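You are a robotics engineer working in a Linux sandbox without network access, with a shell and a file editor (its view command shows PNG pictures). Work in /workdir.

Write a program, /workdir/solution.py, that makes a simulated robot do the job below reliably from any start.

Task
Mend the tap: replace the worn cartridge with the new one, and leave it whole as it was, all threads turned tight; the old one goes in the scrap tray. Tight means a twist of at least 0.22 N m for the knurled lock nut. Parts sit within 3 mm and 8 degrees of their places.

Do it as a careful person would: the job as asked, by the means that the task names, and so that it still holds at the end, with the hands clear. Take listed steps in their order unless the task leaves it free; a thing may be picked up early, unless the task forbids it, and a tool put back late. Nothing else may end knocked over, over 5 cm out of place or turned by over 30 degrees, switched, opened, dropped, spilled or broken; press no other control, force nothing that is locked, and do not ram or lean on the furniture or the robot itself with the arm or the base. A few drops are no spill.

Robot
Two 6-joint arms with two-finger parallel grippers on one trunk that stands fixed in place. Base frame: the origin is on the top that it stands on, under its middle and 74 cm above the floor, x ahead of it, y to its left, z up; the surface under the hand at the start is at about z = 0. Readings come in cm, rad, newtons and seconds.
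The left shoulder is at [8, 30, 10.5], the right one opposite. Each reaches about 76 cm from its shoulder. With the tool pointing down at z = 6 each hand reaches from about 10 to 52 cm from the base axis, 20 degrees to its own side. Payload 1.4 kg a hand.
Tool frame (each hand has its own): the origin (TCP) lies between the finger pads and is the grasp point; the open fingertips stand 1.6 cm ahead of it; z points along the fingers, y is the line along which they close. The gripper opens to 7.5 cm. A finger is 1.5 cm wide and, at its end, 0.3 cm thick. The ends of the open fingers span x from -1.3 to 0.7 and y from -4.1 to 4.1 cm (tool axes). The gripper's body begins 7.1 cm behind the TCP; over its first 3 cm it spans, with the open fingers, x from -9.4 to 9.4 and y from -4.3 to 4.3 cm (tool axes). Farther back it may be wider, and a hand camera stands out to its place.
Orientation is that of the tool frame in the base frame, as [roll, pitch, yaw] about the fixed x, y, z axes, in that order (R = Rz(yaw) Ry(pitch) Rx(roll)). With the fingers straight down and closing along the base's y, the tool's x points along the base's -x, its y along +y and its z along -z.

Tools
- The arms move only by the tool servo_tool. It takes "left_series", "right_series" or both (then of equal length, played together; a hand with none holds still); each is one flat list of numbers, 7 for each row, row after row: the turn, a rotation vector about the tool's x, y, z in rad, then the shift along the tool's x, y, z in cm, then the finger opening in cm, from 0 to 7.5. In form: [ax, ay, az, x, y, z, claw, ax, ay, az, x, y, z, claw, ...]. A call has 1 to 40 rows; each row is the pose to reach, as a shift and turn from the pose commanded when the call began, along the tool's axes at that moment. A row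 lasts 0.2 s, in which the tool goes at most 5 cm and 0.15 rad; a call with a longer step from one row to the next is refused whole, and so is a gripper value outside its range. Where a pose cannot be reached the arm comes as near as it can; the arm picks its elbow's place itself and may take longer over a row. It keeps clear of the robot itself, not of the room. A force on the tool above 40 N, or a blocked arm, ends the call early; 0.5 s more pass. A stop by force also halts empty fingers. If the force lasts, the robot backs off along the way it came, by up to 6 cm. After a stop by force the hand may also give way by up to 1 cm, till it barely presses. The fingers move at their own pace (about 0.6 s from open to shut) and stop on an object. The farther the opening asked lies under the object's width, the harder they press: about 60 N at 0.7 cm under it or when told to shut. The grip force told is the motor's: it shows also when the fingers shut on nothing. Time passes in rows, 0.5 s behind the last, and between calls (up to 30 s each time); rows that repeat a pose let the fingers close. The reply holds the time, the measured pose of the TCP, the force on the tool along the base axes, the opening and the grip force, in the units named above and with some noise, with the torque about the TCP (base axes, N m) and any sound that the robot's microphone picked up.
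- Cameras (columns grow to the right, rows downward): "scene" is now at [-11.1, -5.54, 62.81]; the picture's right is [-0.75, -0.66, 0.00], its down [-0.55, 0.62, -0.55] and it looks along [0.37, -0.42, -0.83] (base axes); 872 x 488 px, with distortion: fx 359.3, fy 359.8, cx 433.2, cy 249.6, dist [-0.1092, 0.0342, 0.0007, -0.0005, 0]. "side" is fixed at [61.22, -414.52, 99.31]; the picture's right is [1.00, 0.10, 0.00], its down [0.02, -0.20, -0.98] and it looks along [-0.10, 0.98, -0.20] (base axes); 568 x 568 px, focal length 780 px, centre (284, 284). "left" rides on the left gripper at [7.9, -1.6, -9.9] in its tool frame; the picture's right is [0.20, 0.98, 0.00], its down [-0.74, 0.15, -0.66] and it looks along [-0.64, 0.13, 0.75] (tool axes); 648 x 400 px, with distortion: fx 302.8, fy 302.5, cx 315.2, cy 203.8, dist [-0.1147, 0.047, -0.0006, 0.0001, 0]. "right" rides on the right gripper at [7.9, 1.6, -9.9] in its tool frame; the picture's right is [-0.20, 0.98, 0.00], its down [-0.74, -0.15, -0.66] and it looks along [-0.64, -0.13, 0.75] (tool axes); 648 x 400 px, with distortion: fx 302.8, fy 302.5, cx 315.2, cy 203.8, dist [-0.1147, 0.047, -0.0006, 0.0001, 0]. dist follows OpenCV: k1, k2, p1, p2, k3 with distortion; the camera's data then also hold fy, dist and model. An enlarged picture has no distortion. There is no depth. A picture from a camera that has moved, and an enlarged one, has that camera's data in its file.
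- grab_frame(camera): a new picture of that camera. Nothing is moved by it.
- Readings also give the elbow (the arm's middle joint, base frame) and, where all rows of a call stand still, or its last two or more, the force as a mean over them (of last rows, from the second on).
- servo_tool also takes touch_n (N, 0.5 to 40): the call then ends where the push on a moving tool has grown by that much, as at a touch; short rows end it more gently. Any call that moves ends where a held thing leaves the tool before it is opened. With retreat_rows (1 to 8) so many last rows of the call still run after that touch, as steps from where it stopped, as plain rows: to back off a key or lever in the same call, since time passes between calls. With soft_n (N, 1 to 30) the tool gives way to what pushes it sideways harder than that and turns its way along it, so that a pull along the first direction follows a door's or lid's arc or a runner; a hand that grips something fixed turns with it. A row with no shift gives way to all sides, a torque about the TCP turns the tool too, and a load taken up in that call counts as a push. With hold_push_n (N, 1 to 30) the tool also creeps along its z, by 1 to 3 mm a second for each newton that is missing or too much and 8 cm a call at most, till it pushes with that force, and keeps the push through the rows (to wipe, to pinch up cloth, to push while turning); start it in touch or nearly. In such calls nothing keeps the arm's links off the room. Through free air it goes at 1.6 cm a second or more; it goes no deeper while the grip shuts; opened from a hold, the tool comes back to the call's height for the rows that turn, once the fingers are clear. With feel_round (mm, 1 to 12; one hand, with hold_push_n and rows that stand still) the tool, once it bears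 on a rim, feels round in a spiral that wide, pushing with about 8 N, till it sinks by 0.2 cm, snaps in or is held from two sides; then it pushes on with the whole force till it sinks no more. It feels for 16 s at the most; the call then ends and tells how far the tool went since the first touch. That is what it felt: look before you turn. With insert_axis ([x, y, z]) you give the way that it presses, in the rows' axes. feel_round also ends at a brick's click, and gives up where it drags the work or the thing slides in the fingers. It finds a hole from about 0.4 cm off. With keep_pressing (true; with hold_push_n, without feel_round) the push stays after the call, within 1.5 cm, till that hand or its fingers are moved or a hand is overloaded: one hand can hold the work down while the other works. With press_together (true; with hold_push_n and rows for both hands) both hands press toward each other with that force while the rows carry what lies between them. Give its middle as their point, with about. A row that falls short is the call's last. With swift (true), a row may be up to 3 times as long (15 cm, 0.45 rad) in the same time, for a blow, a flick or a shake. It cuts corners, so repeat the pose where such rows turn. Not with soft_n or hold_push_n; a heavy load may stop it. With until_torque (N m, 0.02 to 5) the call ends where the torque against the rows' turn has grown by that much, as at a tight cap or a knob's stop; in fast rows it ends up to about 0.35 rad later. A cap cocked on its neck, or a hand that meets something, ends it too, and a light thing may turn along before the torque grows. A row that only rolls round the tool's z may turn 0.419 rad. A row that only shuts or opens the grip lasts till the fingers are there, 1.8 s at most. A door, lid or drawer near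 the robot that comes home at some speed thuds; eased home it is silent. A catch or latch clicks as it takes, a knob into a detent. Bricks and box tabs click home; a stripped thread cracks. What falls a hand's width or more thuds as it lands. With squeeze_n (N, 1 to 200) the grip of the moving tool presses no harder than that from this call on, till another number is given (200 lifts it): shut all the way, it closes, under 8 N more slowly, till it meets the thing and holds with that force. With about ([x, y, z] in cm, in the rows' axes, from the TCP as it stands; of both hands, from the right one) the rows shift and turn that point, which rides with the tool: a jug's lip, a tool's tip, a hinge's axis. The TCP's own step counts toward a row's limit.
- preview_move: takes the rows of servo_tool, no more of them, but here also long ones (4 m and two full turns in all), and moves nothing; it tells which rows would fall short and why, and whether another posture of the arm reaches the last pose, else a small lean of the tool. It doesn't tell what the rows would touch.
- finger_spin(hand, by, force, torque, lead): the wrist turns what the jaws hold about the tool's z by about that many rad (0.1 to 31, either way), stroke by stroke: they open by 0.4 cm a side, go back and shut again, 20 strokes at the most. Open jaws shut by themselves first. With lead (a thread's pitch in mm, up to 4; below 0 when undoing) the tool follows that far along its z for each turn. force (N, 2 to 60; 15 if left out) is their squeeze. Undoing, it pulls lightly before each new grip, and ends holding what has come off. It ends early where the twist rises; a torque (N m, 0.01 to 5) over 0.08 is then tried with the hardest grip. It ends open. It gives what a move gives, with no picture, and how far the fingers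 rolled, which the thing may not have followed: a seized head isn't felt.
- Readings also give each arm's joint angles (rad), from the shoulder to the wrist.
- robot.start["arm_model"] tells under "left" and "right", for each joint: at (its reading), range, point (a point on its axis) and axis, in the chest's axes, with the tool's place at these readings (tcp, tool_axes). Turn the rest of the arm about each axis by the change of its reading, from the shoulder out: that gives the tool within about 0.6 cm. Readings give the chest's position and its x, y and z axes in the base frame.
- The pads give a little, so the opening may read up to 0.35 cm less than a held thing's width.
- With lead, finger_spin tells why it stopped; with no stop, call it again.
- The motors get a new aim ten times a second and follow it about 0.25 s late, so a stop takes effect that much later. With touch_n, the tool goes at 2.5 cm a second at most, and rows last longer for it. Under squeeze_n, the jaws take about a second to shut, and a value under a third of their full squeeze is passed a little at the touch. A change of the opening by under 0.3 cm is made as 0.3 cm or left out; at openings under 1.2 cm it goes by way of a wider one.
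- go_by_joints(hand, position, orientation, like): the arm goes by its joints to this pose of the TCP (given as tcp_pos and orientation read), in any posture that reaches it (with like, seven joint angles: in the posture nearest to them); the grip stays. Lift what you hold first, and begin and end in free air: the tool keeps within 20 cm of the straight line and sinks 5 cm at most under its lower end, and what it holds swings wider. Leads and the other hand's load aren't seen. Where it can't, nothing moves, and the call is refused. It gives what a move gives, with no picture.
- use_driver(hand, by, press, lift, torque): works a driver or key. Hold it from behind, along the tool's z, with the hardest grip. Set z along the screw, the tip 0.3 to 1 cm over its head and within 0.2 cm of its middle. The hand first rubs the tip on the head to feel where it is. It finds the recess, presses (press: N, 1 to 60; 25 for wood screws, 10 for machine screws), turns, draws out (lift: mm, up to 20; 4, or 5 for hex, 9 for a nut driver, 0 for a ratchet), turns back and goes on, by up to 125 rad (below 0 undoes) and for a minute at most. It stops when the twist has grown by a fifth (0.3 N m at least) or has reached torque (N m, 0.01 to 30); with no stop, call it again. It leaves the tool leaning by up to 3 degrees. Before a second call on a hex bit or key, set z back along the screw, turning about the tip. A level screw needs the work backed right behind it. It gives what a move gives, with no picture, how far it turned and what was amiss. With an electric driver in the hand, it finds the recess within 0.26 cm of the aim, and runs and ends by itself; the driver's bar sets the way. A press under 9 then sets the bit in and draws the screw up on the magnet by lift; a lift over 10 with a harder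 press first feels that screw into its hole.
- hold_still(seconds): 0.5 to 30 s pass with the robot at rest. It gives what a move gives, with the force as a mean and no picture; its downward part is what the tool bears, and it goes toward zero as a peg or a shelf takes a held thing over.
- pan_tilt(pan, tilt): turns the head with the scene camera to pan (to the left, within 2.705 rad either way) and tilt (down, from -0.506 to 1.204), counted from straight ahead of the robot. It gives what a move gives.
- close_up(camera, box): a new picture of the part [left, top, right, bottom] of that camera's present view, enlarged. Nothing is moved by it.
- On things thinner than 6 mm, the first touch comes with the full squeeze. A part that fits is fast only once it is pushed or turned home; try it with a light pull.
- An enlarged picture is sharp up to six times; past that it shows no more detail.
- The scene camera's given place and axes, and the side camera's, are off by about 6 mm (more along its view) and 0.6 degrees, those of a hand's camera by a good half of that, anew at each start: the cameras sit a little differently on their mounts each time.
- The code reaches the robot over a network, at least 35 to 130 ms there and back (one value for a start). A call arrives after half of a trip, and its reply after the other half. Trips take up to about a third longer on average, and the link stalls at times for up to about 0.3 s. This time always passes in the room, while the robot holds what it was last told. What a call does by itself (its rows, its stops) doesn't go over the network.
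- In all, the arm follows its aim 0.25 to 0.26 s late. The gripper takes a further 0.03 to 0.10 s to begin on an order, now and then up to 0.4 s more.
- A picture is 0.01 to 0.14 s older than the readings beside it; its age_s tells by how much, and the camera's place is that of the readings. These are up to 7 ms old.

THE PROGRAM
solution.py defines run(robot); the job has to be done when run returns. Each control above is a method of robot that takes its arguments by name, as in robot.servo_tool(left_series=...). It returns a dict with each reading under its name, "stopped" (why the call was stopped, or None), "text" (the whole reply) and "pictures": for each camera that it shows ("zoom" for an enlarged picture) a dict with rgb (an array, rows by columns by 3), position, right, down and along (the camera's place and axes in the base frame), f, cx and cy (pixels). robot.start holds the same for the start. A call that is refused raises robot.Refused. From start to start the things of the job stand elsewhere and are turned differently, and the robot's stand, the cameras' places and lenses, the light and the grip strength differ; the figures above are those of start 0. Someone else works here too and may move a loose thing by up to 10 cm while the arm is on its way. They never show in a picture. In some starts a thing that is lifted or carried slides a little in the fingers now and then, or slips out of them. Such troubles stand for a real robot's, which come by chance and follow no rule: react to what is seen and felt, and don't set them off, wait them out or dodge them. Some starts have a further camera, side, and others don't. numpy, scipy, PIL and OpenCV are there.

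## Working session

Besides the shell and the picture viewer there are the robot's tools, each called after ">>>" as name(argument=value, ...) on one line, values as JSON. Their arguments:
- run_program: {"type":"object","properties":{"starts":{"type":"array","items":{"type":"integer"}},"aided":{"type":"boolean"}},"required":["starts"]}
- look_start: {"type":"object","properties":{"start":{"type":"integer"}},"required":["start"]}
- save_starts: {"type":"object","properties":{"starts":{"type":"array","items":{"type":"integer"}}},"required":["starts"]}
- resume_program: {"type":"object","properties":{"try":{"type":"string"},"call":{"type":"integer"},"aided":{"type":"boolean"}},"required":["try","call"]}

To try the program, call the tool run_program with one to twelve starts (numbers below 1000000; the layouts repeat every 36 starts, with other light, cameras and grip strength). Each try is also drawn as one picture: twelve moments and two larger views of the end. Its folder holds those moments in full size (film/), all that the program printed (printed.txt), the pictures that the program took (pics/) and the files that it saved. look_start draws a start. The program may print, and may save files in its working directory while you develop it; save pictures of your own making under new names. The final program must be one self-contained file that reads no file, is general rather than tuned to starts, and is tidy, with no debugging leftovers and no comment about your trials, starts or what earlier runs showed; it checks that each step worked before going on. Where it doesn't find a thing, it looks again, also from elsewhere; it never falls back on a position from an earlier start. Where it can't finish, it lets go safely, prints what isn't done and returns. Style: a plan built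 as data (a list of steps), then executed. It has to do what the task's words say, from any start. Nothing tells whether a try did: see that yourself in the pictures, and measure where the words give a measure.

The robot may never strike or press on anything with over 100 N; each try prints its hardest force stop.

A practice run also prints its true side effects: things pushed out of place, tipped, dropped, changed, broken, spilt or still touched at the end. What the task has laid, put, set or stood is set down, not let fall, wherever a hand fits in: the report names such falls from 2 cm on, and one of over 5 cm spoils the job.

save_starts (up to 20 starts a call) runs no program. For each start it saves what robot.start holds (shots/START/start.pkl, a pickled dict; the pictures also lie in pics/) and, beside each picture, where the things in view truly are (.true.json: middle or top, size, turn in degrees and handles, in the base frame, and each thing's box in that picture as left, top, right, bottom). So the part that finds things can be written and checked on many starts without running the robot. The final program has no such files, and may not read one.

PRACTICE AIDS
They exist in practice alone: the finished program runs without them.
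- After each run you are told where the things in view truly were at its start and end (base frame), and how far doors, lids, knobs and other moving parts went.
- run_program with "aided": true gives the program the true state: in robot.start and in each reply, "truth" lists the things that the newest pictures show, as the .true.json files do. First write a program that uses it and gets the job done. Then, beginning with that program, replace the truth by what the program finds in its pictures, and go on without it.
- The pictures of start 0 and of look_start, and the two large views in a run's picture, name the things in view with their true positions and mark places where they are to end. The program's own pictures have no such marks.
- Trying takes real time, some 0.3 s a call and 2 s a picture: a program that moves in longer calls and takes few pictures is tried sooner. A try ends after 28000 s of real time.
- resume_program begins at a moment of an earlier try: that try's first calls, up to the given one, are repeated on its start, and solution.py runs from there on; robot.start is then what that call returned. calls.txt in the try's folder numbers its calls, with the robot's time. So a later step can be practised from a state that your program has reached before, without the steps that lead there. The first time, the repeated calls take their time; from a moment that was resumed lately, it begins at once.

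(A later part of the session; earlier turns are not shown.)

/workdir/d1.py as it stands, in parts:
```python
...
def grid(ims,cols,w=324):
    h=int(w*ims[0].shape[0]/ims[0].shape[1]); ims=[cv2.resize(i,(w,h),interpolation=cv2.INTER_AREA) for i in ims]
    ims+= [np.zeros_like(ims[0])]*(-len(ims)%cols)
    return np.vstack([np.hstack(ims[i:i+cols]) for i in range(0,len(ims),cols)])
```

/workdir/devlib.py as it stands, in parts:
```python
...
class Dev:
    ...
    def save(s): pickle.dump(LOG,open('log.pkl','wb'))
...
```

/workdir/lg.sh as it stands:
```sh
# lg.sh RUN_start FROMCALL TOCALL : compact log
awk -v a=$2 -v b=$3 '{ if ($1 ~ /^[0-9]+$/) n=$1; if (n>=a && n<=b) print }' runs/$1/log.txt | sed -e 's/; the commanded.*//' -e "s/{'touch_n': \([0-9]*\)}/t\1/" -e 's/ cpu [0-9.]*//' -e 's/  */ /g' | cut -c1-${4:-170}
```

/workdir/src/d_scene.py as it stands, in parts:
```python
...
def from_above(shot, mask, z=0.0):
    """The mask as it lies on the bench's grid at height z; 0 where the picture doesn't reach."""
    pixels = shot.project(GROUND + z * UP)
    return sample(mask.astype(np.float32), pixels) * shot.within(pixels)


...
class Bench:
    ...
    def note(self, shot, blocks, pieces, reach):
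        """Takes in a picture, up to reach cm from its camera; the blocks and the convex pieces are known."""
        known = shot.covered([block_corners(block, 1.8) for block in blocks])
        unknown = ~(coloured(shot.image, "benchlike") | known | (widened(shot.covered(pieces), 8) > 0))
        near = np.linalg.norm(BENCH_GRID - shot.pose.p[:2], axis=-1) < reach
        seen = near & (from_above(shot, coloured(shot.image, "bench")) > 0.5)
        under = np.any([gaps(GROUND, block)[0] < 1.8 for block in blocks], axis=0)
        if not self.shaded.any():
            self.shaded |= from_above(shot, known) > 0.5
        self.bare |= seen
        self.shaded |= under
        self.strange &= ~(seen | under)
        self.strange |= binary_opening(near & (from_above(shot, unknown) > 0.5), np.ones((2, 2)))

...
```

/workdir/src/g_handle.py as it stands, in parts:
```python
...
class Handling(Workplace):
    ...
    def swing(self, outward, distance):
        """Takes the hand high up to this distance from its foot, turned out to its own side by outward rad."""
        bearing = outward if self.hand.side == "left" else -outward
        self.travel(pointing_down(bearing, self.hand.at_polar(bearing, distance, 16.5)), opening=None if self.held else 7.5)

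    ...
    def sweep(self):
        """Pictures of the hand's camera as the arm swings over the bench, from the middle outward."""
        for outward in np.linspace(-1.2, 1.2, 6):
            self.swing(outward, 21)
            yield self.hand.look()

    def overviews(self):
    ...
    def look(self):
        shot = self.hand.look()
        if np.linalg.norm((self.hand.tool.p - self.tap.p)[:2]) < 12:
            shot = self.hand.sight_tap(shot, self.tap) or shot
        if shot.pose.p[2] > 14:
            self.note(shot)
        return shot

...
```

>>> run_program(starts=[84,3605,720005,720014,126,109], aided=true)

```text
start 84: the program ran to its end; ended at 63 s after 42 calls; force stops 0; side effects: none; picture: runs/033_start84/film.png
truly, at the start (base frame, cm): new cartridge middle [38.4, -8.6, 3.8], turned -19.0 degrees; chrome dome cover middle [23.5, -10.0, 7.5], turned -90.0 degrees; tap lever middle [19.9, -10.0, 11.3], turned -90.0 degrees; scrap tray top [31.9, -36.6, 0.4], turned -91.0 degrees; scrap tray middle [31.9, -36.6, 1.4], turned -91.0 degrees; shower head carton middle [50.0, 42.0, 4.0], turned -99.0 degrees; cartridge carton middle [58.0, -41.0, 4.8], turned -99.0 degrees; leaflet middle [55.6, -12.2, 13.3], turned -81.0 degrees; shower hose carton middle [52.0, -62.0, 3.0], turned -99.0 degrees
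truly, at the end (base frame, cm): new cartridge middle [38.4, -8.6, 3.8], turned -19.0 degrees; chrome dome cover middle [23.5, -10.0, 7.5], turned -90.0 degrees; tap lever middle [34.0, -16.7, 1.9], turned -161.0 degrees; shower head carton middle [50.0, 42.0, 4.0], turned -99.0 degrees; scrap tray middle [31.9, -36.6, 1.4], turned -91.0 degrees; leaflet middle [55.6, -12.2, 13.3], turned -81.0 degrees; cartridge carton middle [58.0, -41.0, 4.8], turned -99.0 degrees

start 3605: the program ran to its end; ended at 62 s after 43 calls; force stops 0; side effects: none; picture: runs/033_start3605/film.png
truly, at the start (base frame, cm): new cartridge middle [28.2, -39.2, 3.8], turned -141.0 degrees; chrome dome cover middle [23.5, -20.0, 7.5], turned -90.0 degrees; tap lever middle [19.9, -20.0, 11.3], turned -90.0 degrees; scrap tray top [14.5, -53.4, 0.4], turned -62.0 degrees; shower head carton middle [50.0, 32.0, 4.0], turned -99.0 degrees; leaflet middle [57.4, -21.1, 13.3], turned -102.0 degrees; cartridge carton middle [58.0, -51.0, 4.8], turned -99.0 degrees; scrap tray middle [14.5, -53.4, 1.4], turned -62.0 degrees
truly, at the end (base frame, cm): new cartridge middle [28.2, -39.2, 3.8], turned -141.0 degrees; chrome dome cover middle [23.5, -20.0, 7.5], turned -90.0 degrees; tap lever middle [34.8, -26.8, 1.9], turned -12.0 degrees; worn cartridge middle [23.5, -20.0, 7.4], turned -90.0 degrees; scrap tray top [14.5, -53.4, 0.4], turned -62.0 degrees; shower head carton middle [50.0, 32.0, 4.0], turned -99.0 degrees; leaflet middle [57.4, -21.1, 13.3], turned -102.0 degrees; cartridge carton middle [58.0, -51.0, 4.8], turned -99.0 degrees; scrap tray middle [14.5, -53.4, 1.4], turned -62.0 degrees

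start 720005: the program ran to its end; ended at 62 s after 42 calls; force stops 0; side effects: none; picture: runs/033_start720005/film.png
truly, at the start (base frame, cm): new cartridge middle [28.2, -39.2, 3.8], turned -141.0 degrees; chrome dome cover middle [23.5, -20.0, 7.5], turned -90.0 degrees; tap lever middle [19.9, -20.0, 11.3], turned -90.0 degrees; scrap tray top [14.5, -53.4, 0.4], turned -62.0 degrees; shower head carton middle [50.0, 32.0, 4.0], turned -99.0 degrees; leaflet middle [57.4, -21.1, 13.3], turned -102.0 degrees; cartridge carton middle [58.0, -51.0, 4.8], turned -99.0 degrees; scrap tray middle [14.5, -53.4, 1.4], turned -62.0 degrees
truly, at the end (base frame, cm): new cartridge middle [28.2, -39.2, 3.8], turned -141.0 degrees; chrome dome cover middle [23.5, -20.0, 7.5], turned -90.0 degrees; tap lever middle [36.4, -23.7, 1.9], turned 11.0 degrees; worn cartridge middle [23.5, -20.0, 7.4], turned -90.0 degrees; scrap tray top [14.5, -53.4, 0.4], turned -62.0 degrees; shower head carton middle [50.0, 32.0, 4.0], turned -99.0 degrees; leaflet middle [57.4, -21.1, 13.3], turned -102.0 degrees; cartridge carton middle [58.0, -51.0, 4.8], turned -99.0 degrees; scrap tray middle [14.5, -53.4, 1.4], turned -62.0 degrees

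start 720014: the program ran to its end; ended at 62 s after 42 calls; force stops 0; side effects: none; picture: runs/033_start720014/film.png
truly, at the start (base frame, cm): new cartridge middle [32.4, -35.0, 3.8], turned -119.0 degrees; chrome dome cover middle [23.5, -20.0, 7.5], turned -90.0 degrees; tap lever middle [19.9, -20.0, 11.3], turned -90.0 degrees; scrap tray top [18.2, -46.7, 0.4], turned -116.0 degrees; shower head carton middle [50.0, 32.0, 4.0], turned -99.0 degrees; leaflet middle [62.6, -21.2, 13.3], turned -91.0 degrees; cartridge carton middle [58.0, -51.0, 4.8], turned -99.0 degrees; scrap tray middle [18.2, -46.7, 1.4], turned -116.0 degrees
truly, at the end (base frame, cm): new cartridge middle [32.4, -35.0, 3.8], turned -119.0 degrees; chrome dome cover middle [23.5, -20.0, 7.5], turned -90.0 degrees; tap lever middle [33.0, -11.7, 1.9], turned -151.0 degrees; worn cartridge middle [23.5, -20.0, 7.4], turned -90.0 degrees; scrap tray top [18.2, -46.7, 0.4], turned -116.0 degrees; shower head carton middle [50.0, 32.0, 4.0], turned -99.0 degrees; leaflet middle [62.6, -21.2, 13.3], turned -91.0 degrees; scrap tray middle [18.2, -46.7, 1.4], turned -116.0 degrees; cartridge carton middle [58.0, -51.0, 4.8], turned -99.0 degrees

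start 126: the program ran to its end; ended at 85 s after 57 calls; force stops 0; side effects: none; picture: runs/033_start126/film.png
truly, at the start (base frame, cm): new cartridge middle [29.1, 13.3, 3.8], turned 166.0 degrees; chrome dome cover middle [13.5, 10.0, 7.5], turned -90.0 degrees; tap lever middle [9.9, 10.0, 11.3], turned -90.0 degrees; scrap tray top [15.4, -11.9, 0.4], turned -109.0 degrees; cartridge carton middle [48.0, -21.0, 4.8], turned -99.0 degrees; shower hose carton middle [42.0, -42.0, 3.0], turned -99.0 degrees; leaflet middle [52.2, 8.9, 13.3], turned -89.0 degrees; scrap tray middle [15.4, -11.9, 1.4], turned -109.0 degrees; shower head carton middle [40.0, 62.0, 4.0], turned -99.0 degrees
truly, at the end (base frame, cm): new cartridge middle [29.1, 13.3, 3.8], turned 166.0 degrees; red heat limit ring middle [13.5, 10.0, 7.9], turned -90.0 degrees; chrome dome cover middle [13.5, 10.0, 7.5], turned -90.0 degrees; tap lever middle [21.4, 9.9, 1.9], turned -151.0 degrees; worn cartridge middle [13.5, 10.0, 7.4], turned -90.0 degrees; scrap tray top [15.4, -11.9, 0.4], turned -109.0 degrees; scrap tray middle [15.4, -11.9, 1.4], turned -109.0 degrees; shower hose carton middle [42.0, -42.0, 3.0], turned -99.0 degrees; leaflet middle [52.2, 8.9, 13.3], turned -89.0 degrees; cartridge carton middle [48.0, -21.0, 4.8], turned -99.0 degrees

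start 109: the program ran to its end; ended at 63 s after 42 calls; force stops 0; side effects: none; picture: runs/033_start109/film.png
truly, at the start (base frame, cm): new cartridge middle [34.4, -18.8, 3.8], turned -64.0 degrees; chrome dome cover middle [23.5, -10.0, 7.5], turned -90.0 degrees; tap lever middle [19.9, -10.0, 11.3], turned -90.0 degrees; scrap tray top [36.9, -31.8, 0.4], turned -25.0 degrees; scrap tray middle [36.9, -31.8, 1.4], turned -25.0 degrees; shower head carton middle [50.0, 42.0, 4.0], turned -99.0 degrees; cartridge carton middle [58.0, -41.0, 4.8], turned -99.0 degrees; leaflet middle [58.8, -3.0, 13.3], turned -88.0 degrees; shower hose carton middle [52.0, -62.0, 3.0], turned -99.0 degrees
truly, at the end (base frame, cm): new cartridge middle [34.4, -18.8, 3.8], turned -64.0 degrees; chrome dome cover middle [23.5, -10.0, 7.5], turned -90.0 degrees; tap lever middle [11.4, -5.5, 1.9], turned -35.0 degrees; worn cartridge middle [23.5, -10.0, 7.4], turned -90.0 degrees; scrap tray top [36.9, -31.8, 0.4], turned -25.0 degrees; shower head carton middle [50.0, 42.0, 4.0], turned -99.0 degrees; leaflet middle [58.8, -3.0, 13.3], turned -88.0 degrees; scrap tray middle [36.9, -31.8, 1.4], turned -25.0 degrees
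```

```bash
cd /workdir && for s in 84 3605 720005 720014 126 109; do echo "#### $s"; grep -E "find_tap|stock|dq|!!" runs/033_start$s/log.txt | sed -e 's/array//g' -e 's/np.float64//g' -e 's/  */ /g' | cut -c1-200 | awk '/stock/{l=$0; if(n++<1)print; next} {print} END{print l}' | head -16; done; python3 - <<'E'
from PIL import Image
import glob
W=Image.new('RGB',(640*3,360*2))
for i,n in enumerate((84,3605,720005,720014,126,109)):
    f=sorted(glob.glob(f'/workdir/runs/033_start{n}/map_*.png'))[-1]
    W.paste(Image.open(f),((i%3)*640,(i//3)*360))
W.save('/workdir/view/m.png')
E
```

```text
#### 84
 find_tap#2 right score 0.61 [23. -8. 0.] -> (([23. , -9.8, -0. ]), (-1.9)) [[23.5, -10.0, 7.5]]
 see#6 True [-2.53 1.87 0.26] [-0.39 -0.61 -0.14] dq [ 0.04 0.36 0.22 2.43 0.8 -0.21] [ 0.29 0.22 -0.03] [ 8.2 1.78 -10.1 ]
 see#8 True [-0.61 -0.15 -0.24] [ 0.18 -0.07 -0.07] dq [-0.35 -0.39 0.62 3.02 1.14 -0.46] [ 0.52 0.76 -0.3 ] [ 8.19 1.78 -10.11]
 see#10 True [0.53 0.16 0.45] [-0.22 0.07 0.1 ] dq [-1.35 -0.13 0.48 2.81 0.98 -1.61] [ 0.02 1.02 -0.21] [ 8.19 1.8 -10.1 ]
 stock#13 tray None NEW [38.1 -8.5 0. ] cpu 0.6
 stock#23 tray (([ 30.5, -37. , 0. ]), (85.0)) NEW [38.1 -8.5 0. ] cpu 0.4
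#### 3605
 find_tap#2 right score 0.33 [ 23. -20.5 0. ] -> (([ 23.58, -20.74, 0. ]), (-2.0)) [[23.5, -20.0, 7.5]]
 see#6 True [ 0.79 -1.33 0.04] [-0.05 -0.72 0.04] dq [-0.51 -0.28 -0.06 -1.03 -0.26 -0.5 ] [-0.48 -0.66 -0.02] [ 8.02 1.43 -10.1 ]
 see#8 True [-0.18 -0.11 -0.22] [ 0.12 0.19 -0.06] dq [-1.81 -0.22 -0.06 -1.22 -0.28 -1.75] [-0.76 -0.08 -0.02] [ 8.01 1.44 -10.1 ]
 see#10 True [ 0.28 -0.01 0.45] [-0.06 0.03 0.04] dq [-2.41 -0.41 -0.01 -1.16 -0.31 -2.48] [-0.84 0.23 -0.07] [ 8.01 1.43 -10.11]
 stock#12 tray None NEW False cpu 0.4
 stock#24 tray (([ 13.5, -54.5, 0. ]), (-65.0)) NEW [ 27.58 -39.98 0. ] cpu 0.4
#### 720005
 find_tap#2 right score 0.33 [ 23. -20. 0.] -> (([ 23.21, -21.21, 0. ]), (-2.5)) [[23.5, -20.0, 7.5]]
 see#6 True [ 0.57 -1.2 -0.2 ] [-0.37 -1.22 0.09] dq [-0.77 -0.37 -0.06 -0.67 -0.09 -0.51] [-0.69 -0.95 -0.01] [ 7.6 1.24 -9.78]
 see#8 True [-0.1 -0.36 -0.18] [ 0.06 0.21 -0.1 ] dq [-2.15 -0.27 -0.07 -1.16 -0.15 -1.92] [-1.15 -0.42 -0.01] [ 7.6 1.25 -9.78]
 see#10 True [ 0.37 -0.06 0.5 ] [-0.07 0.01 0.06] dq [-2.65 -0.43 -0.02 -1.11 -0.23 -2.52] [-1.18 -0.17 -0.05] [ 7.6 1.25 -9.78]
 stock#12 tray None NEW False cpu 0.4
 stock#23 tray (([ 12.5, -55. , 0. ]), (-65.0)) NEW [ 27.17 -40.62 0. ] cpu 0.4
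#### 720014
 find_tap#2 right score 0.35 [ 23. -18.5 0. ] -> (([ 22.41, -20.23, 0. ]), (-3.5)) [[23.5, -20.0, 7.5]]
 see#6 True [0.33 1.12 0.34] [-1.21 -0.66 0.07] dq [-0.22 -0.17 0.11 1.02 -0.69 -0.55] [-0.72 -0.55 -0.04] [ 7.95 1.61 -9.84]
 see#8 True [-0.08 0.06 -0.42] [ 0.23 0.07 -0.03] dq [-1.9 -0.3 0.18 1.12 -0.65 -2.04] [-0.89 0.22 -0.08] [ 7.96 1.61 -9.83]
 see#10 True [ 0.02 -0.07 0.44] [-0.17 0.14 0.05] dq [-2.89 -0.26 0.08 1.19 -0.67 -3.14] [-1.1 0.67 -0.09] [ 7.96 1.62 -9.83]
 stock#12 tray None NEW False cpu 0.4
 stock#23 tray (([ 16. , -47.5, 0. ]), (60.0)) NEW [ 30.45 -35.64 0. ] cpu 0.4
#### 126
 find_tap#2 right score 0.32 [13.5 8. 0. ] -> (([14.98, 8.28, 0. ]), (-1.2)) [[13.5, 10.0, 7.5]]
 find_tap#4 right score 0.43 [13.5 9.5 0. ] -> (([14.69, 9.57, 0. ]), (-1.6)) [[13.5, 10.0, 7.5]]
 find_tap#6 right score 0.07 [47. 6.5 0. ] -> None [[13.5, 10.0, 7.5]]
 find_tap#8 right score 0.00 None -> None [[13.5, 10.0, 7.5]]
 find_tap#10 right score 0.00 None -> None [[13.5, 10.0, 7.5]]
 find_tap#12 right score 0.00 None -> None [[13.5, 10.0, 7.5]]
 find_tap#15 left score 0.23 [13.5 11.5 0. ] -> (([15.63, 10.61, 0. ]), (-1.1)) [[13.5, 10.0, 7.5]]
 see#19 False [0. 0. 0.] [0. 0. 0.] dq [0. 0. 0. 0. 0. 0.] [0. 0. 0.] [ 8.25 -1.98 -10.67]
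 see#21 True [-1.3 -3.99 -0.14] [ 1.74 -0.36 0.04] dq [-0.27 -0.2 -0.23 -3.22 2.01 -0.48] [0.28 0.18 0.02] [ 8.25 -1.98 -10.67]
 see#23 True [ 0.5 -0.33 0.28] [-0.06 0.14 -0.08] dq [ 1.02 -0.46 -0.03 -2.88 2.44 1. ] [ 0.75 0.32 -0.07] [ 8.24 -1.99 -10.67]
 see#25 True [-0.07 0.15 -0.23] [-0.1 0.02 0.05] dq [ 1.22 -0.2 -0.18 -3.01 2.43 1.12] [ 0.7 0.48 -0.02] [ 8.24 -2. -10.67]
 stock#28 tray (([ 17., -10., 0.]), (-20.0)) NEW [31.24 13.59 -0. ] cpu 0.6
 stock#38 tray (([ 17.5, -11.5, 0. ]), (70.0)) NEW [31.24 13.59 -0. ] cpu 0.4
#### 109
 find_tap#2 right score 0.66 [21.5 -8. 0. ] -> (([ 22.93, -10.15, -0. ]), (-3.2)) [[23.5, -10.0, 7.5]]
 see#6 True [-3.9 -0.1 0.18] [-0.47 -1.07 -0.31] dq [0.3 0.26 0.28 1.8 3.09 0.15] [-0.28 0.03 -0.09] [ 7.98 1.32 -10.28]
 see#8 True [-0.56 -0.43 -0.25] [ 0.16 -0.06 -0.1 ] dq [-0.41 -0.45 0.63 2.25 3.45 -0.45] [-0.23 0.63 -0.35] [ 7.97 1.33 -10.29]
 see#10 True [0.45 0.29 0.49] [-0.16 0.14 0.1 ] dq [-1.4 -0.3 0.53 2.15 3.35 -1.57] [-0.66 1.01 -0.32] [ 7.97 1.34 -10.29]
 stock#13 tray None NEW [ 33.42 -19.32 0. ] cpu 0.6
 stock#23 tray (([ 35., -33., 0.]), (-30.0)) NEW [ 33.42 -19.32 0. ] cpu 0.4
```

View /workdir/view/m.png

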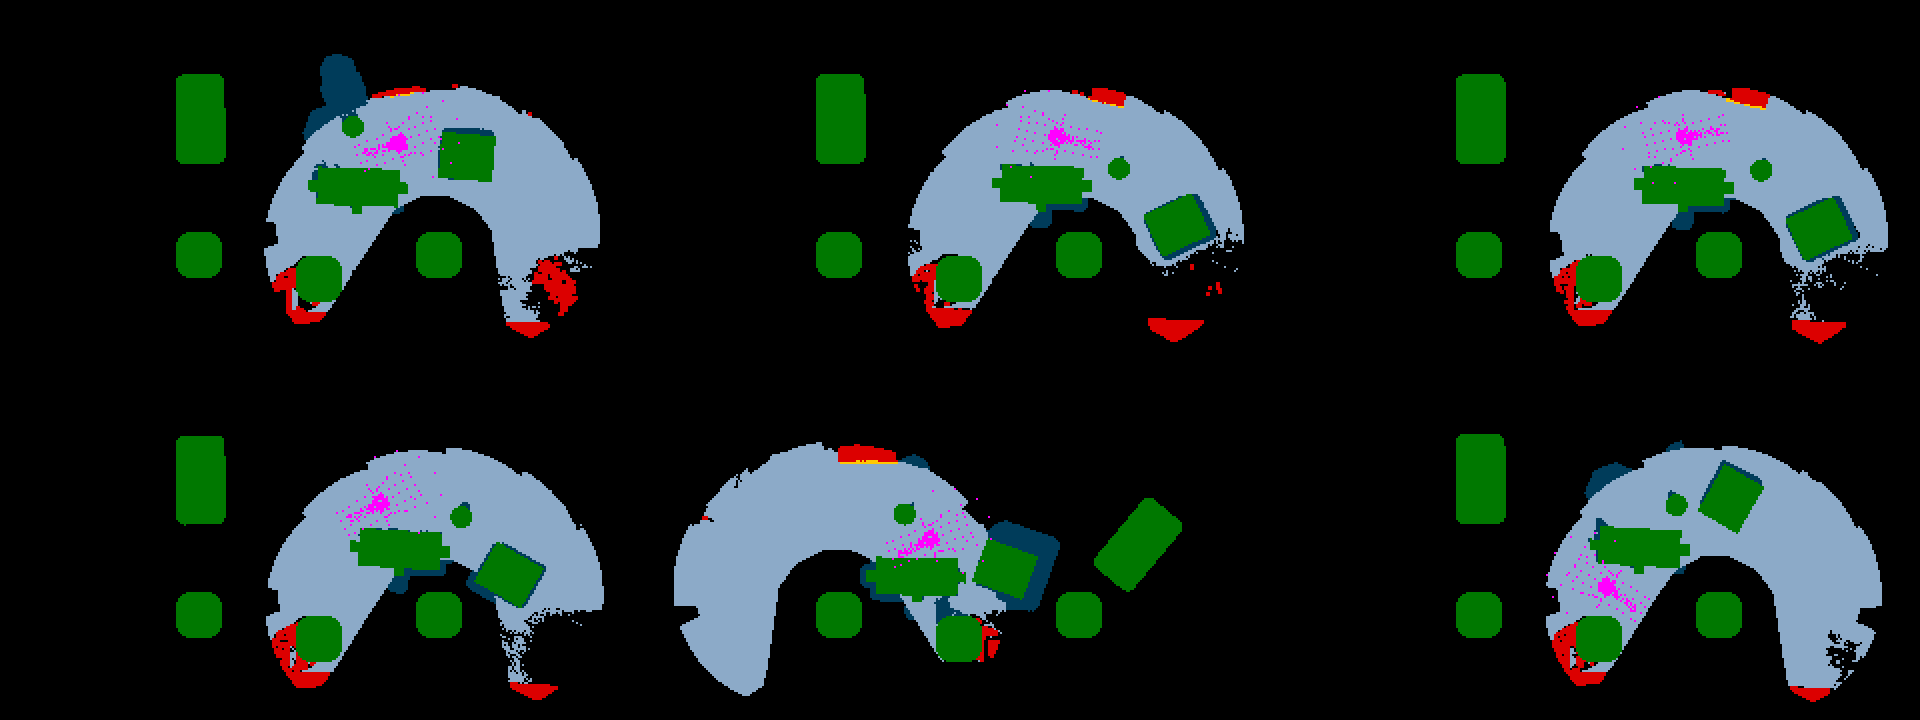

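```bash
cd /workdir && ls runs/033_start126/pics | head -50 | tr '\n' ' '; sed -n 14,26p runs/033_start126/calls.txt; cat d1.py | head -40
```

```text
000_left.json 000_left.png 000_right.json 000_right.png 000_scene.json 000_scene.png 000_side.json 000_side.png 002_right.json 002_right.png 005_right.json 005_right.png 007_right.json 007_right.png 010_right.json 010_right.png 012_right.json 012_right.png 015_right.json 015_right.png 019_left.json 019_left.png 021_left.json 021_left.png 022_zoom.json 022_zoom.png 023_left.json 023_left.png 026_left.json 026_left.png 028_left.json 028_left.png 031_left.json 031_left.png 033_left.json 033_left.png 034_zoom.json 034_zoom.png 037_left.json 037_left.png 039_left.json 039_left.png 041_left.json 041_left.png 044_left.json 044_left.png 046_left.json 046_left.png 049_left.json 049_left.png 14 25.0 s servo_tool
15 25.1 s grab_frame
16 28.4 s servo_tool
17 28.5 s grab_frame
18 28.6 s close_up
19 28.8 s grab_frame
20 30.9 s servo_tool
21 31.0 s grab_frame
22 33.9 s servo_tool
23 34.0 s grab_frame
24 36.1 s servo_tool
25 36.2 s grab_frame
26 39.0 s servo_tool
exec(open('off2.py').read())
def picfile(f,n):
    d=os.path.dirname(f); calls=[l.split() for l in open(d+'/calls.txt')]
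    k=[int(c[0]) for c in calls if c[3] in('grab_frame','close_up')].index(n)
    return [p for p in sorted(glob.glob(d+'/pics/*.png')) if '/000_' not in p][k]
def loaddrop(f):
    n,attrs,pose,name,tool,width,tap,truth=L(f)
    s=Shot.__new__(Shot); vars(s).update(attrs); s.pose=Pose(*pose)
    s.image=cv2.imread(picfile(f,n))[:,:,::-1].astype(np.float32)*s.gain
    part=next(p for p in (WORN,NEW,NUT,RING,DOME,LEVER) if p.name==name)
    t=next((t for t in truth if name.replace('red ring','ring') in t['name'] and 'centre' in t),None)
    return s,part,Pose(*tool),width,Pose(*tap),t,truth
def bgr(s): return np.clip(s.image[:,:,::-1],0,255).astype(np.uint8)
def grid(ims,cols,w=324):
    h=int(w*ims[0].shape[0]/ims[0].shape[1]); ims=[cv2.resize(i,(w,h),interpolation=cv2.INTER_AREA) for i in ims]
    ims+= [np.zeros_like(ims[0])]*(-len(ims)%cols)
    return np.vstack([np.hstack(ims[i:i+cols]) for i in range(0,len(ims),cols)])
```

```bash
cd /workdir && python3 - <<'E'
exec(open('d1.py').read())
d='runs/033_start126/pics/'
cv2.imwrite('view/a.png',grid([cv2.imread(d+f) for f in ('019_left.png','021_left.png','023_left.png','026_left.png')],2,648))
E
```

```text
(no output)
```

View /workdir/view/a.png

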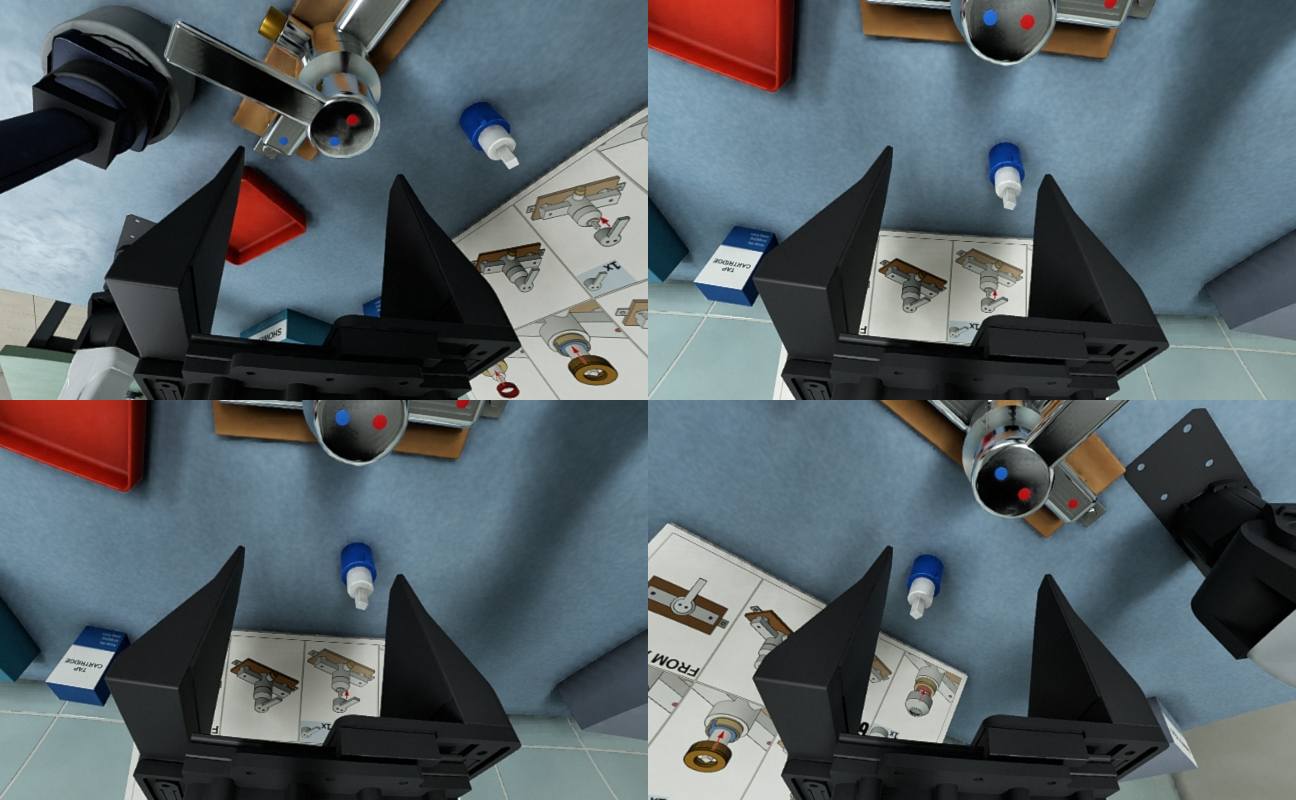

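```bash
cd /workdir && cat > ed.py <<'E'
def sub(f,a,b,n=1):
    s=open('/workdir/src/'+f).read(); assert s.count(a)>=1,(f,a); assert n==0 or s.count(a)==n,(f,a,s.count(a)); open('/workdir/src/'+f,'w').write(s.replace(a,b))
E
python3 - <<'E'
from ed import sub
sub('g_handle.py','''        """Pictures of the hand's camera as the arm swings over the bench, from the middle outward."""
        for outward in np.linspace(-1.2, 1.2, 6):
            self.swing(outward, 21)
            yield self.hand.look()
''','''        """Pictures of the hand's camera as the arm swings over the bench: outward close by, and back farther off."""
        for distance, bearings in ((18, (-1.1, -0.55, 0, 0.55, 1.1)), (24, (0.85, 0.3, -0.25, -0.8))):
            for outward in bearings:
                self.swing(outward, distance)
                yield self.hand.look()
''')
sub('d_scene.py','''            self.shaded |= from_above(shot, known) > 0.5''','''            self.shaded |= near & (from_above(shot, known) > 0.5)''')
E
sh mk.sh dev
```

```text
2256 solution.py
```

>>> run_program(starts=[84,3605,720014,76,90,77,89], aided=true)

```text
start 84: the program ran to its end; ended at 661 s after 441 calls; force stops 0; side effects: none; picture: runs/034_start84/film.png
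truly, at the start (base frame, cm): new cartridge middle [38.4, -8.6, 3.8], turned -19.0 degrees; chrome dome cover middle [23.5, -10.0, 7.5], turned -90.0 degrees; tap lever middle [19.9, -10.0, 11.3], turned -90.0 degrees; scrap tray top [31.9, -36.6, 0.4], turned -91.0 degrees; scrap tray middle [31.9, -36.6, 1.4], turned -91.0 degrees; shower head carton middle [50.0, 42.0, 4.0], turned -99.0 degrees; cartridge carton middle [58.0, -41.0, 4.8], turned -99.0 degrees; leaflet middle [55.6, -12.2, 13.3], turned -81.0 degrees; shower hose carton middle [52.0, -62.0, 3.0], turned -99.0 degrees
truly, at the end (base frame, cm): new cartridge middle [23.5, -10.0, 7.4], turned -91.0 degrees; chrome dome cover middle [23.5, -10.0, 7.5], turned -120.0 degrees; tap lever middle [19.9, -10.0, 11.3], turned -91.0 degrees; worn cartridge middle [32.1, -37.1, 4.2], turned -111.0 degrees; scrap tray top [31.9, -36.6, 0.4], turned -91.0 degrees; shower head carton middle [50.0, 42.0, 4.0], turned -99.0 degrees; scrap tray middle [31.9, -36.6, 1.4], turned -91.0 degrees; cartridge carton middle [58.0, -41.0, 4.8], turned -99.0 degrees; shower hose carton middle [52.0, -62.0, 3.0], turned -99.0 degrees; leaflet middle [55.6, -12.2, 13.3], turned -81.0 degrees
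trouble: put the dome aside the dome slipped out of the fingers
trouble: screw the lock nut tight the lock nut slipped out of the fingers

start 3605: the program ran to its end; ended at 567 s after 360 calls; force stops 0; side effects: none; picture: runs/034_start3605/film.png
truly, at the start (base frame, cm): new cartridge middle [28.2, -39.2, 3.8], turned -141.0 degrees; chrome dome cover middle [23.5, -20.0, 7.5], turned -90.0 degrees; tap lever middle [19.9, -20.0, 11.3], turned -90.0 degrees; scrap tray top [14.5, -53.4, 0.4], turned -62.0 degrees; shower head carton middle [50.0, 32.0, 4.0], turned -99.0 degrees; leaflet middle [57.4, -21.1, 13.3], turned -102.0 degrees; cartridge carton middle [58.0, -51.0, 4.8], turned -99.0 degrees; scrap tray middle [14.5, -53.4, 1.4], turned -62.0 degrees
truly, at the end (base frame, cm): new cartridge middle [23.5, -20.0, 7.4], turned -90.0 degrees; chrome dome cover middle [23.5, -20.0, 7.5], turned -79.0 degrees; tap lever middle [19.9, -19.9, 11.3], turned -91.0 degrees; worn cartridge middle [14.7, -53.9, 4.2], turned -163.0 degrees; scrap tray top [14.5, -53.4, 0.4], turned -62.0 degrees; shower head carton middle [50.0, 32.0, 4.0], turned -99.0 degrees; scrap tray middle [14.5, -53.4, 1.4], turned -62.0 degrees; cartridge carton middle [58.0, -51.0, 4.8], turned -99.0 degrees; leaflet middle [57.4, -21.1, 13.3], turned -102.0 degrees; shower hose carton middle [52.0, -72.0, 3.0], turned -99.0 degrees

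start 720014: the program ran to its end; ended at 558 s after 352 calls; force stops 0; side effects: none; picture: runs/034_start720014/film.png
truly, at the start (base frame, cm): new cartridge middle [32.4, -35.0, 3.8], turned -119.0 degrees; chrome dome cover middle [23.5, -20.0, 7.5], turned -90.0 degrees; tap lever middle [19.9, -20.0, 11.3], turned -90.0 degrees; scrap tray top [18.2, -46.7, 0.4], turned -116.0 degrees; shower head carton middle [50.0, 32.0, 4.0], turned -99.0 degrees; leaflet middle [62.6, -21.2, 13.3], turned -91.0 degrees; cartridge carton middle [58.0, -51.0, 4.8], turned -99.0 degrees; scrap tray middle [18.2, -46.7, 1.4], turned -116.0 degrees
truly, at the end (base frame, cm): new cartridge middle [23.4, -20.0, 7.4], turned -90.0 degrees; chrome dome cover middle [23.5, -20.0, 7.5], turned -85.0 degrees; tap lever middle [19.9, -20.0, 11.3], turned -89.0 degrees; worn cartridge middle [18.0, -47.4, 4.2], turned -149.0 degrees; scrap tray top [18.2, -46.7, 0.4], turned -116.0 degrees; shower head carton middle [50.0, 32.0, 4.0], turned -99.0 degrees; scrap tray middle [18.2, -46.7, 1.4], turned -116.0 degrees; cartridge carton middle [58.0, -51.0, 4.8], turned -99.0 degrees; shower hose carton middle [52.0, -72.0, 3.0], turned -99.0 degrees; leaflet middle [62.6, -21.2, 13.3], turned -91.0 degrees

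start 76: the program ran to its end; ended at 553 s after 343 calls; force stops 0; side effects: none; picture: runs/034_start76/film.png
truly, at the start (base frame, cm): new cartridge middle [32.8, -21.2, 3.8], turned -37.0 degrees; chrome dome cover middle [23.5, -20.0, 7.5], turned -90.0 degrees; tap lever middle [19.9, -20.0, 11.3], turned -90.0 degrees; scrap tray top [16.9, -49.6, 0.4], turned -113.0 degrees; leaflet middle [52.1, -20.7, 13.3], turned -106.0 degrees; shower head carton middle [50.0, 32.0, 4.0], turned -99.0 degrees; cartridge carton middle [58.0, -51.0, 4.8], turned -99.0 degrees; scrap tray middle [16.9, -49.6, 1.4], turned -113.0 degrees
truly, at the end (base frame, cm): new cartridge middle [23.5, -20.0, 7.4], turned -90.0 degrees; chrome dome cover middle [23.5, -20.0, 7.5], turned -87.0 degrees; tap lever middle [19.9, -20.0, 11.3], turned -90.0 degrees; worn cartridge middle [16.7, -50.1, 4.2], turned -155.0 degrees; scrap tray top [16.9, -49.6, 0.4], turned -113.0 degrees; shower head carton middle [50.0, 32.0, 4.0], turned -99.0 degrees; scrap tray middle [16.9, -49.6, 1.4], turned -113.0 degrees; cartridge carton middle [58.0, -51.0, 4.8], turned -99.0 degrees; leaflet middle [52.1, -20.7, 13.3], turned -106.0 degrees; shower hose carton middle [52.0, -72.0, 3.0], turned -99.0 degrees

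start 90: the program ran to its end; ended at 1097 s after 706 calls; force stops 0; side effects: none; picture: runs/034_start90/film.png
truly, at the start (base frame, cm): new cartridge middle [29.1, 13.3, 3.8], turned 166.0 degrees; chrome dome cover middle [13.5, 10.0, 7.5], turned -90.0 degrees; tap lever middle [9.9, 10.0, 11.3], turned -90.0 degrees; scrap tray top [15.4, -11.9, 0.4], turned -109.0 degrees; cartridge carton middle [48.0, -21.0, 4.8], turned -99.0 degrees; shower hose carton middle [42.0, -42.0, 3.0], turned -99.0 degrees; leaflet middle [52.2, 8.9, 13.3], turned -89.0 degrees; scrap tray middle [15.4, -11.9, 1.4], turned -109.0 degrees; shower head carton middle [40.0, 62.0, 4.0], turned -99.0 degrees
truly, at the end (base frame, cm): new cartridge middle [13.5, 10.0, 7.4], turned -91.0 degrees; chrome dome cover middle [13.5, 10.0, 7.5], turned -96.0 degrees; tap lever middle [9.9, 10.0, 11.3], turned -90.0 degrees; worn cartridge middle [16.5, -11.2, 4.2], turned 111.0 degrees; scrap tray top [15.8, -12.0, 0.4], turned -110.0 degrees; shower hose carton middle [42.0, -42.0, 3.0], turned -99.0 degrees; shower head carton middle [40.0, 62.0, 4.0], turned -99.0 degrees; cartridge carton middle [48.0, -21.0, 4.8], turned -99.0 degrees; scrap tray middle [15.8, -12.0, 1.4], turned -110.0 degrees
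trouble: unscrew the lock nut the fingers missed the lock nut
trouble: put the worn cartridge in the scrap tray the worn cartridge slipped out of the fingers
trouble: put the worn cartridge in the scrap tray the worn cartridge slipped out of the fingers
trouble: put in the new cartridge the new cartridge slipped out of the fingers
trouble: screw the lock nut tight the lock nut doesn't sit right

start 77: the program ran to its end; ended at 551 s after 347 calls; force stops 0; side effects: none; picture: runs/034_start77/film.png
truly, at the start (base frame, cm): new cartridge middle [28.2, -39.2, 3.8], turned -141.0 degrees; chrome dome cover middle [23.5, -20.0, 7.5], turned -90.0 degrees; tap lever middle [19.9, -20.0, 11.3], turned -90.0 degrees; scrap tray top [14.5, -53.4, 0.4], turned -62.0 degrees; shower head carton middle [50.0, 32.0, 4.0], turned -99.0 degrees; leaflet middle [57.4, -21.1, 13.3], turned -102.0 degrees; cartridge carton middle [58.0, -51.0, 4.8], turned -99.0 degrees; scrap tray middle [14.5, -53.4, 1.4], turned -62.0 degrees
truly, at the end (base frame, cm): new cartridge middle [23.5, -20.0, 7.4], turned -90.0 degrees; chrome dome cover middle [23.5, -20.0, 7.5], turned -82.0 degrees; tap lever middle [19.9, -20.0, 11.3], turned -90.0 degrees; worn cartridge middle [14.5, -53.6, 4.2], turned 164.0 degrees; scrap tray top [14.5, -53.4, 0.4], turned -62.0 degrees; shower head carton middle [50.0, 32.0, 4.0], turned -99.0 degrees; scrap tray middle [14.5, -53.4, 1.4], turned -62.0 degrees; cartridge carton middle [58.0, -51.0, 4.8], turned -99.0 degrees; shower hose carton middle [52.0, -72.0, 3.0], turned -99.0 degrees; leaflet middle [57.4, -21.1, 13.3], turned -102.0 degrees

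start 89: the program ran to its end; ended at 1787 s after 1645 calls; force stops 0; side effects: none; picture: runs/034_start89/film.png
truly, at the start (base frame, cm): new cartridge middle [33.8, -41.1, 3.8], turned -117.0 degrees; chrome dome cover middle [23.5, -20.0, 7.5], turned -90.0 degrees; tap lever middle [19.9, -20.0, 11.3], turned -90.0 degrees; scrap tray top [16.9, -47.0, 0.4], turned -111.0 degrees; shower head carton middle [50.0, 32.0, 4.0], turned -99.0 degrees; leaflet middle [59.6, -12.9, 13.3], turned -94.0 degrees; cartridge carton middle [58.0, -51.0, 4.8], turned -99.0 degrees; scrap tray middle [16.9, -47.0, 1.4], turned -111.0 degrees
truly, at the end (base frame, cm): new cartridge middle [23.5, -20.0, 7.4], turned -90.0 degrees; chrome dome cover middle [23.5, -20.0, 7.5], turned -98.0 degrees; tap lever middle [36.4, -23.7, 1.9], turned 5.0 degrees; worn cartridge middle [16.6, -47.3, 4.2], turned -154.0 degrees; scrap tray top [16.9, -47.0, 0.4], turned -111.0 degrees; shower head carton middle [50.0, 32.0, 4.0], turned -99.0 degrees; scrap tray middle [16.9, -47.0, 1.4], turned -111.0 degrees; cartridge carton middle [58.0, -51.0, 4.8], turned -99.0 degrees; shower hose carton middle [52.0, -72.0, 3.0], turned -99.0 degrees
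trouble: pull off the lever the lever slipped out of the fingers
trouble: put the lever aside the lever can't be picked up
trouble: put the lever aside the lever can't be picked up
trouble: put the lever aside the lever slipped out of the fingers
trouble: press on the lever the hand's camera has lost the tap
trouble: press on the lever the hand's camera has lost the tap
trouble: press on the lever the hand's camera has lost the tap
trouble: press on the lever the hand's camera has lost the tap
trouble: press on the lever the hand's camera has lost the tap
trouble: press on the lever the hand's camera has lost the tap
GAVE UP press on the lever
```

```bash
cd /workdir; grep -n "==\|!!" runs/034_start89/log.txt | cut -c1-150
```

```text
1:== 0 find the tap 0 call 0 real 0
12:== 1 find the scrap tray 0 call 12 real 23
13:== 2 pull off the lever 0 call 12 real 23
25:!! TROUBLE the lever slipped out of the fingers
26:== 2 pull off the lever 1 call 22 real 46
58:== 3 put the lever aside 0 call 49 real 104
401:!! TROUBLE the lever can't be picked up
402:== 3 put the lever aside 1 call 433 real 919
723:!! TROUBLE the lever can't be picked up
724:== 3 put the lever aside 2 call 818 real 1875
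899:!! TROUBLE the lever slipped out of the fingers
900:== 3 put the lever aside 3 call 1000 real 2306
1168:== 4 pull off the dome 0 call 1294 real 2964
1179:== 5 put the dome aside 0 call 1303 real 3002
1192:== 6 lift off the red ring 0 call 1314 real 3053
1203:== 7 put the red ring aside 0 call 1323 real 3087
1215:== 8 unscrew the lock nut 0 call 1334 real 3140
1259:== 9 put the lock nut aside 0 call 1376 real 3417
1271:== 10 draw out the worn cartridge 0 call 1387 real 3470
1282:== 11 put the worn cartridge in the scrap tray 0 call 1396 real 3503
1294:== 12 put in the new cartridge 0 call 1406 real 3537
1322:== 13 screw the lock nut tight 0 call 1433 real 3601
1398:== 14 put on the red ring 0 call 1508 real 3833
1431:== 15 press on the dome 0 call 1540 real 3898
1474:== 16 press on the lever 0 call 1581 real 3991
1505:!! TROUBLE the hand's camera has lost the tap
1506:== 16 press on the lever 1 call 1613 real 4076
1511:!! TROUBLE the hand's camera has lost the tap
1512:== 16 press on the lever 2 call 1617 real 4084
1517:!! TROUBLE the hand's camera has lost the tap
1518:== 16 press on the lever 3 call 1621 real 4092
1523:!! TROUBLE the hand's camera has lost the tap
1524:== 16 press on the lever 4 call 1625 real 4101
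1529:!! TROUBLE the hand's camera has lost the tap
1530:== 16 press on the lever 5 call 1629 real 4109
1535:!! TROUBLE the hand's camera has lost the tap
1536:!! GAVE UP
```

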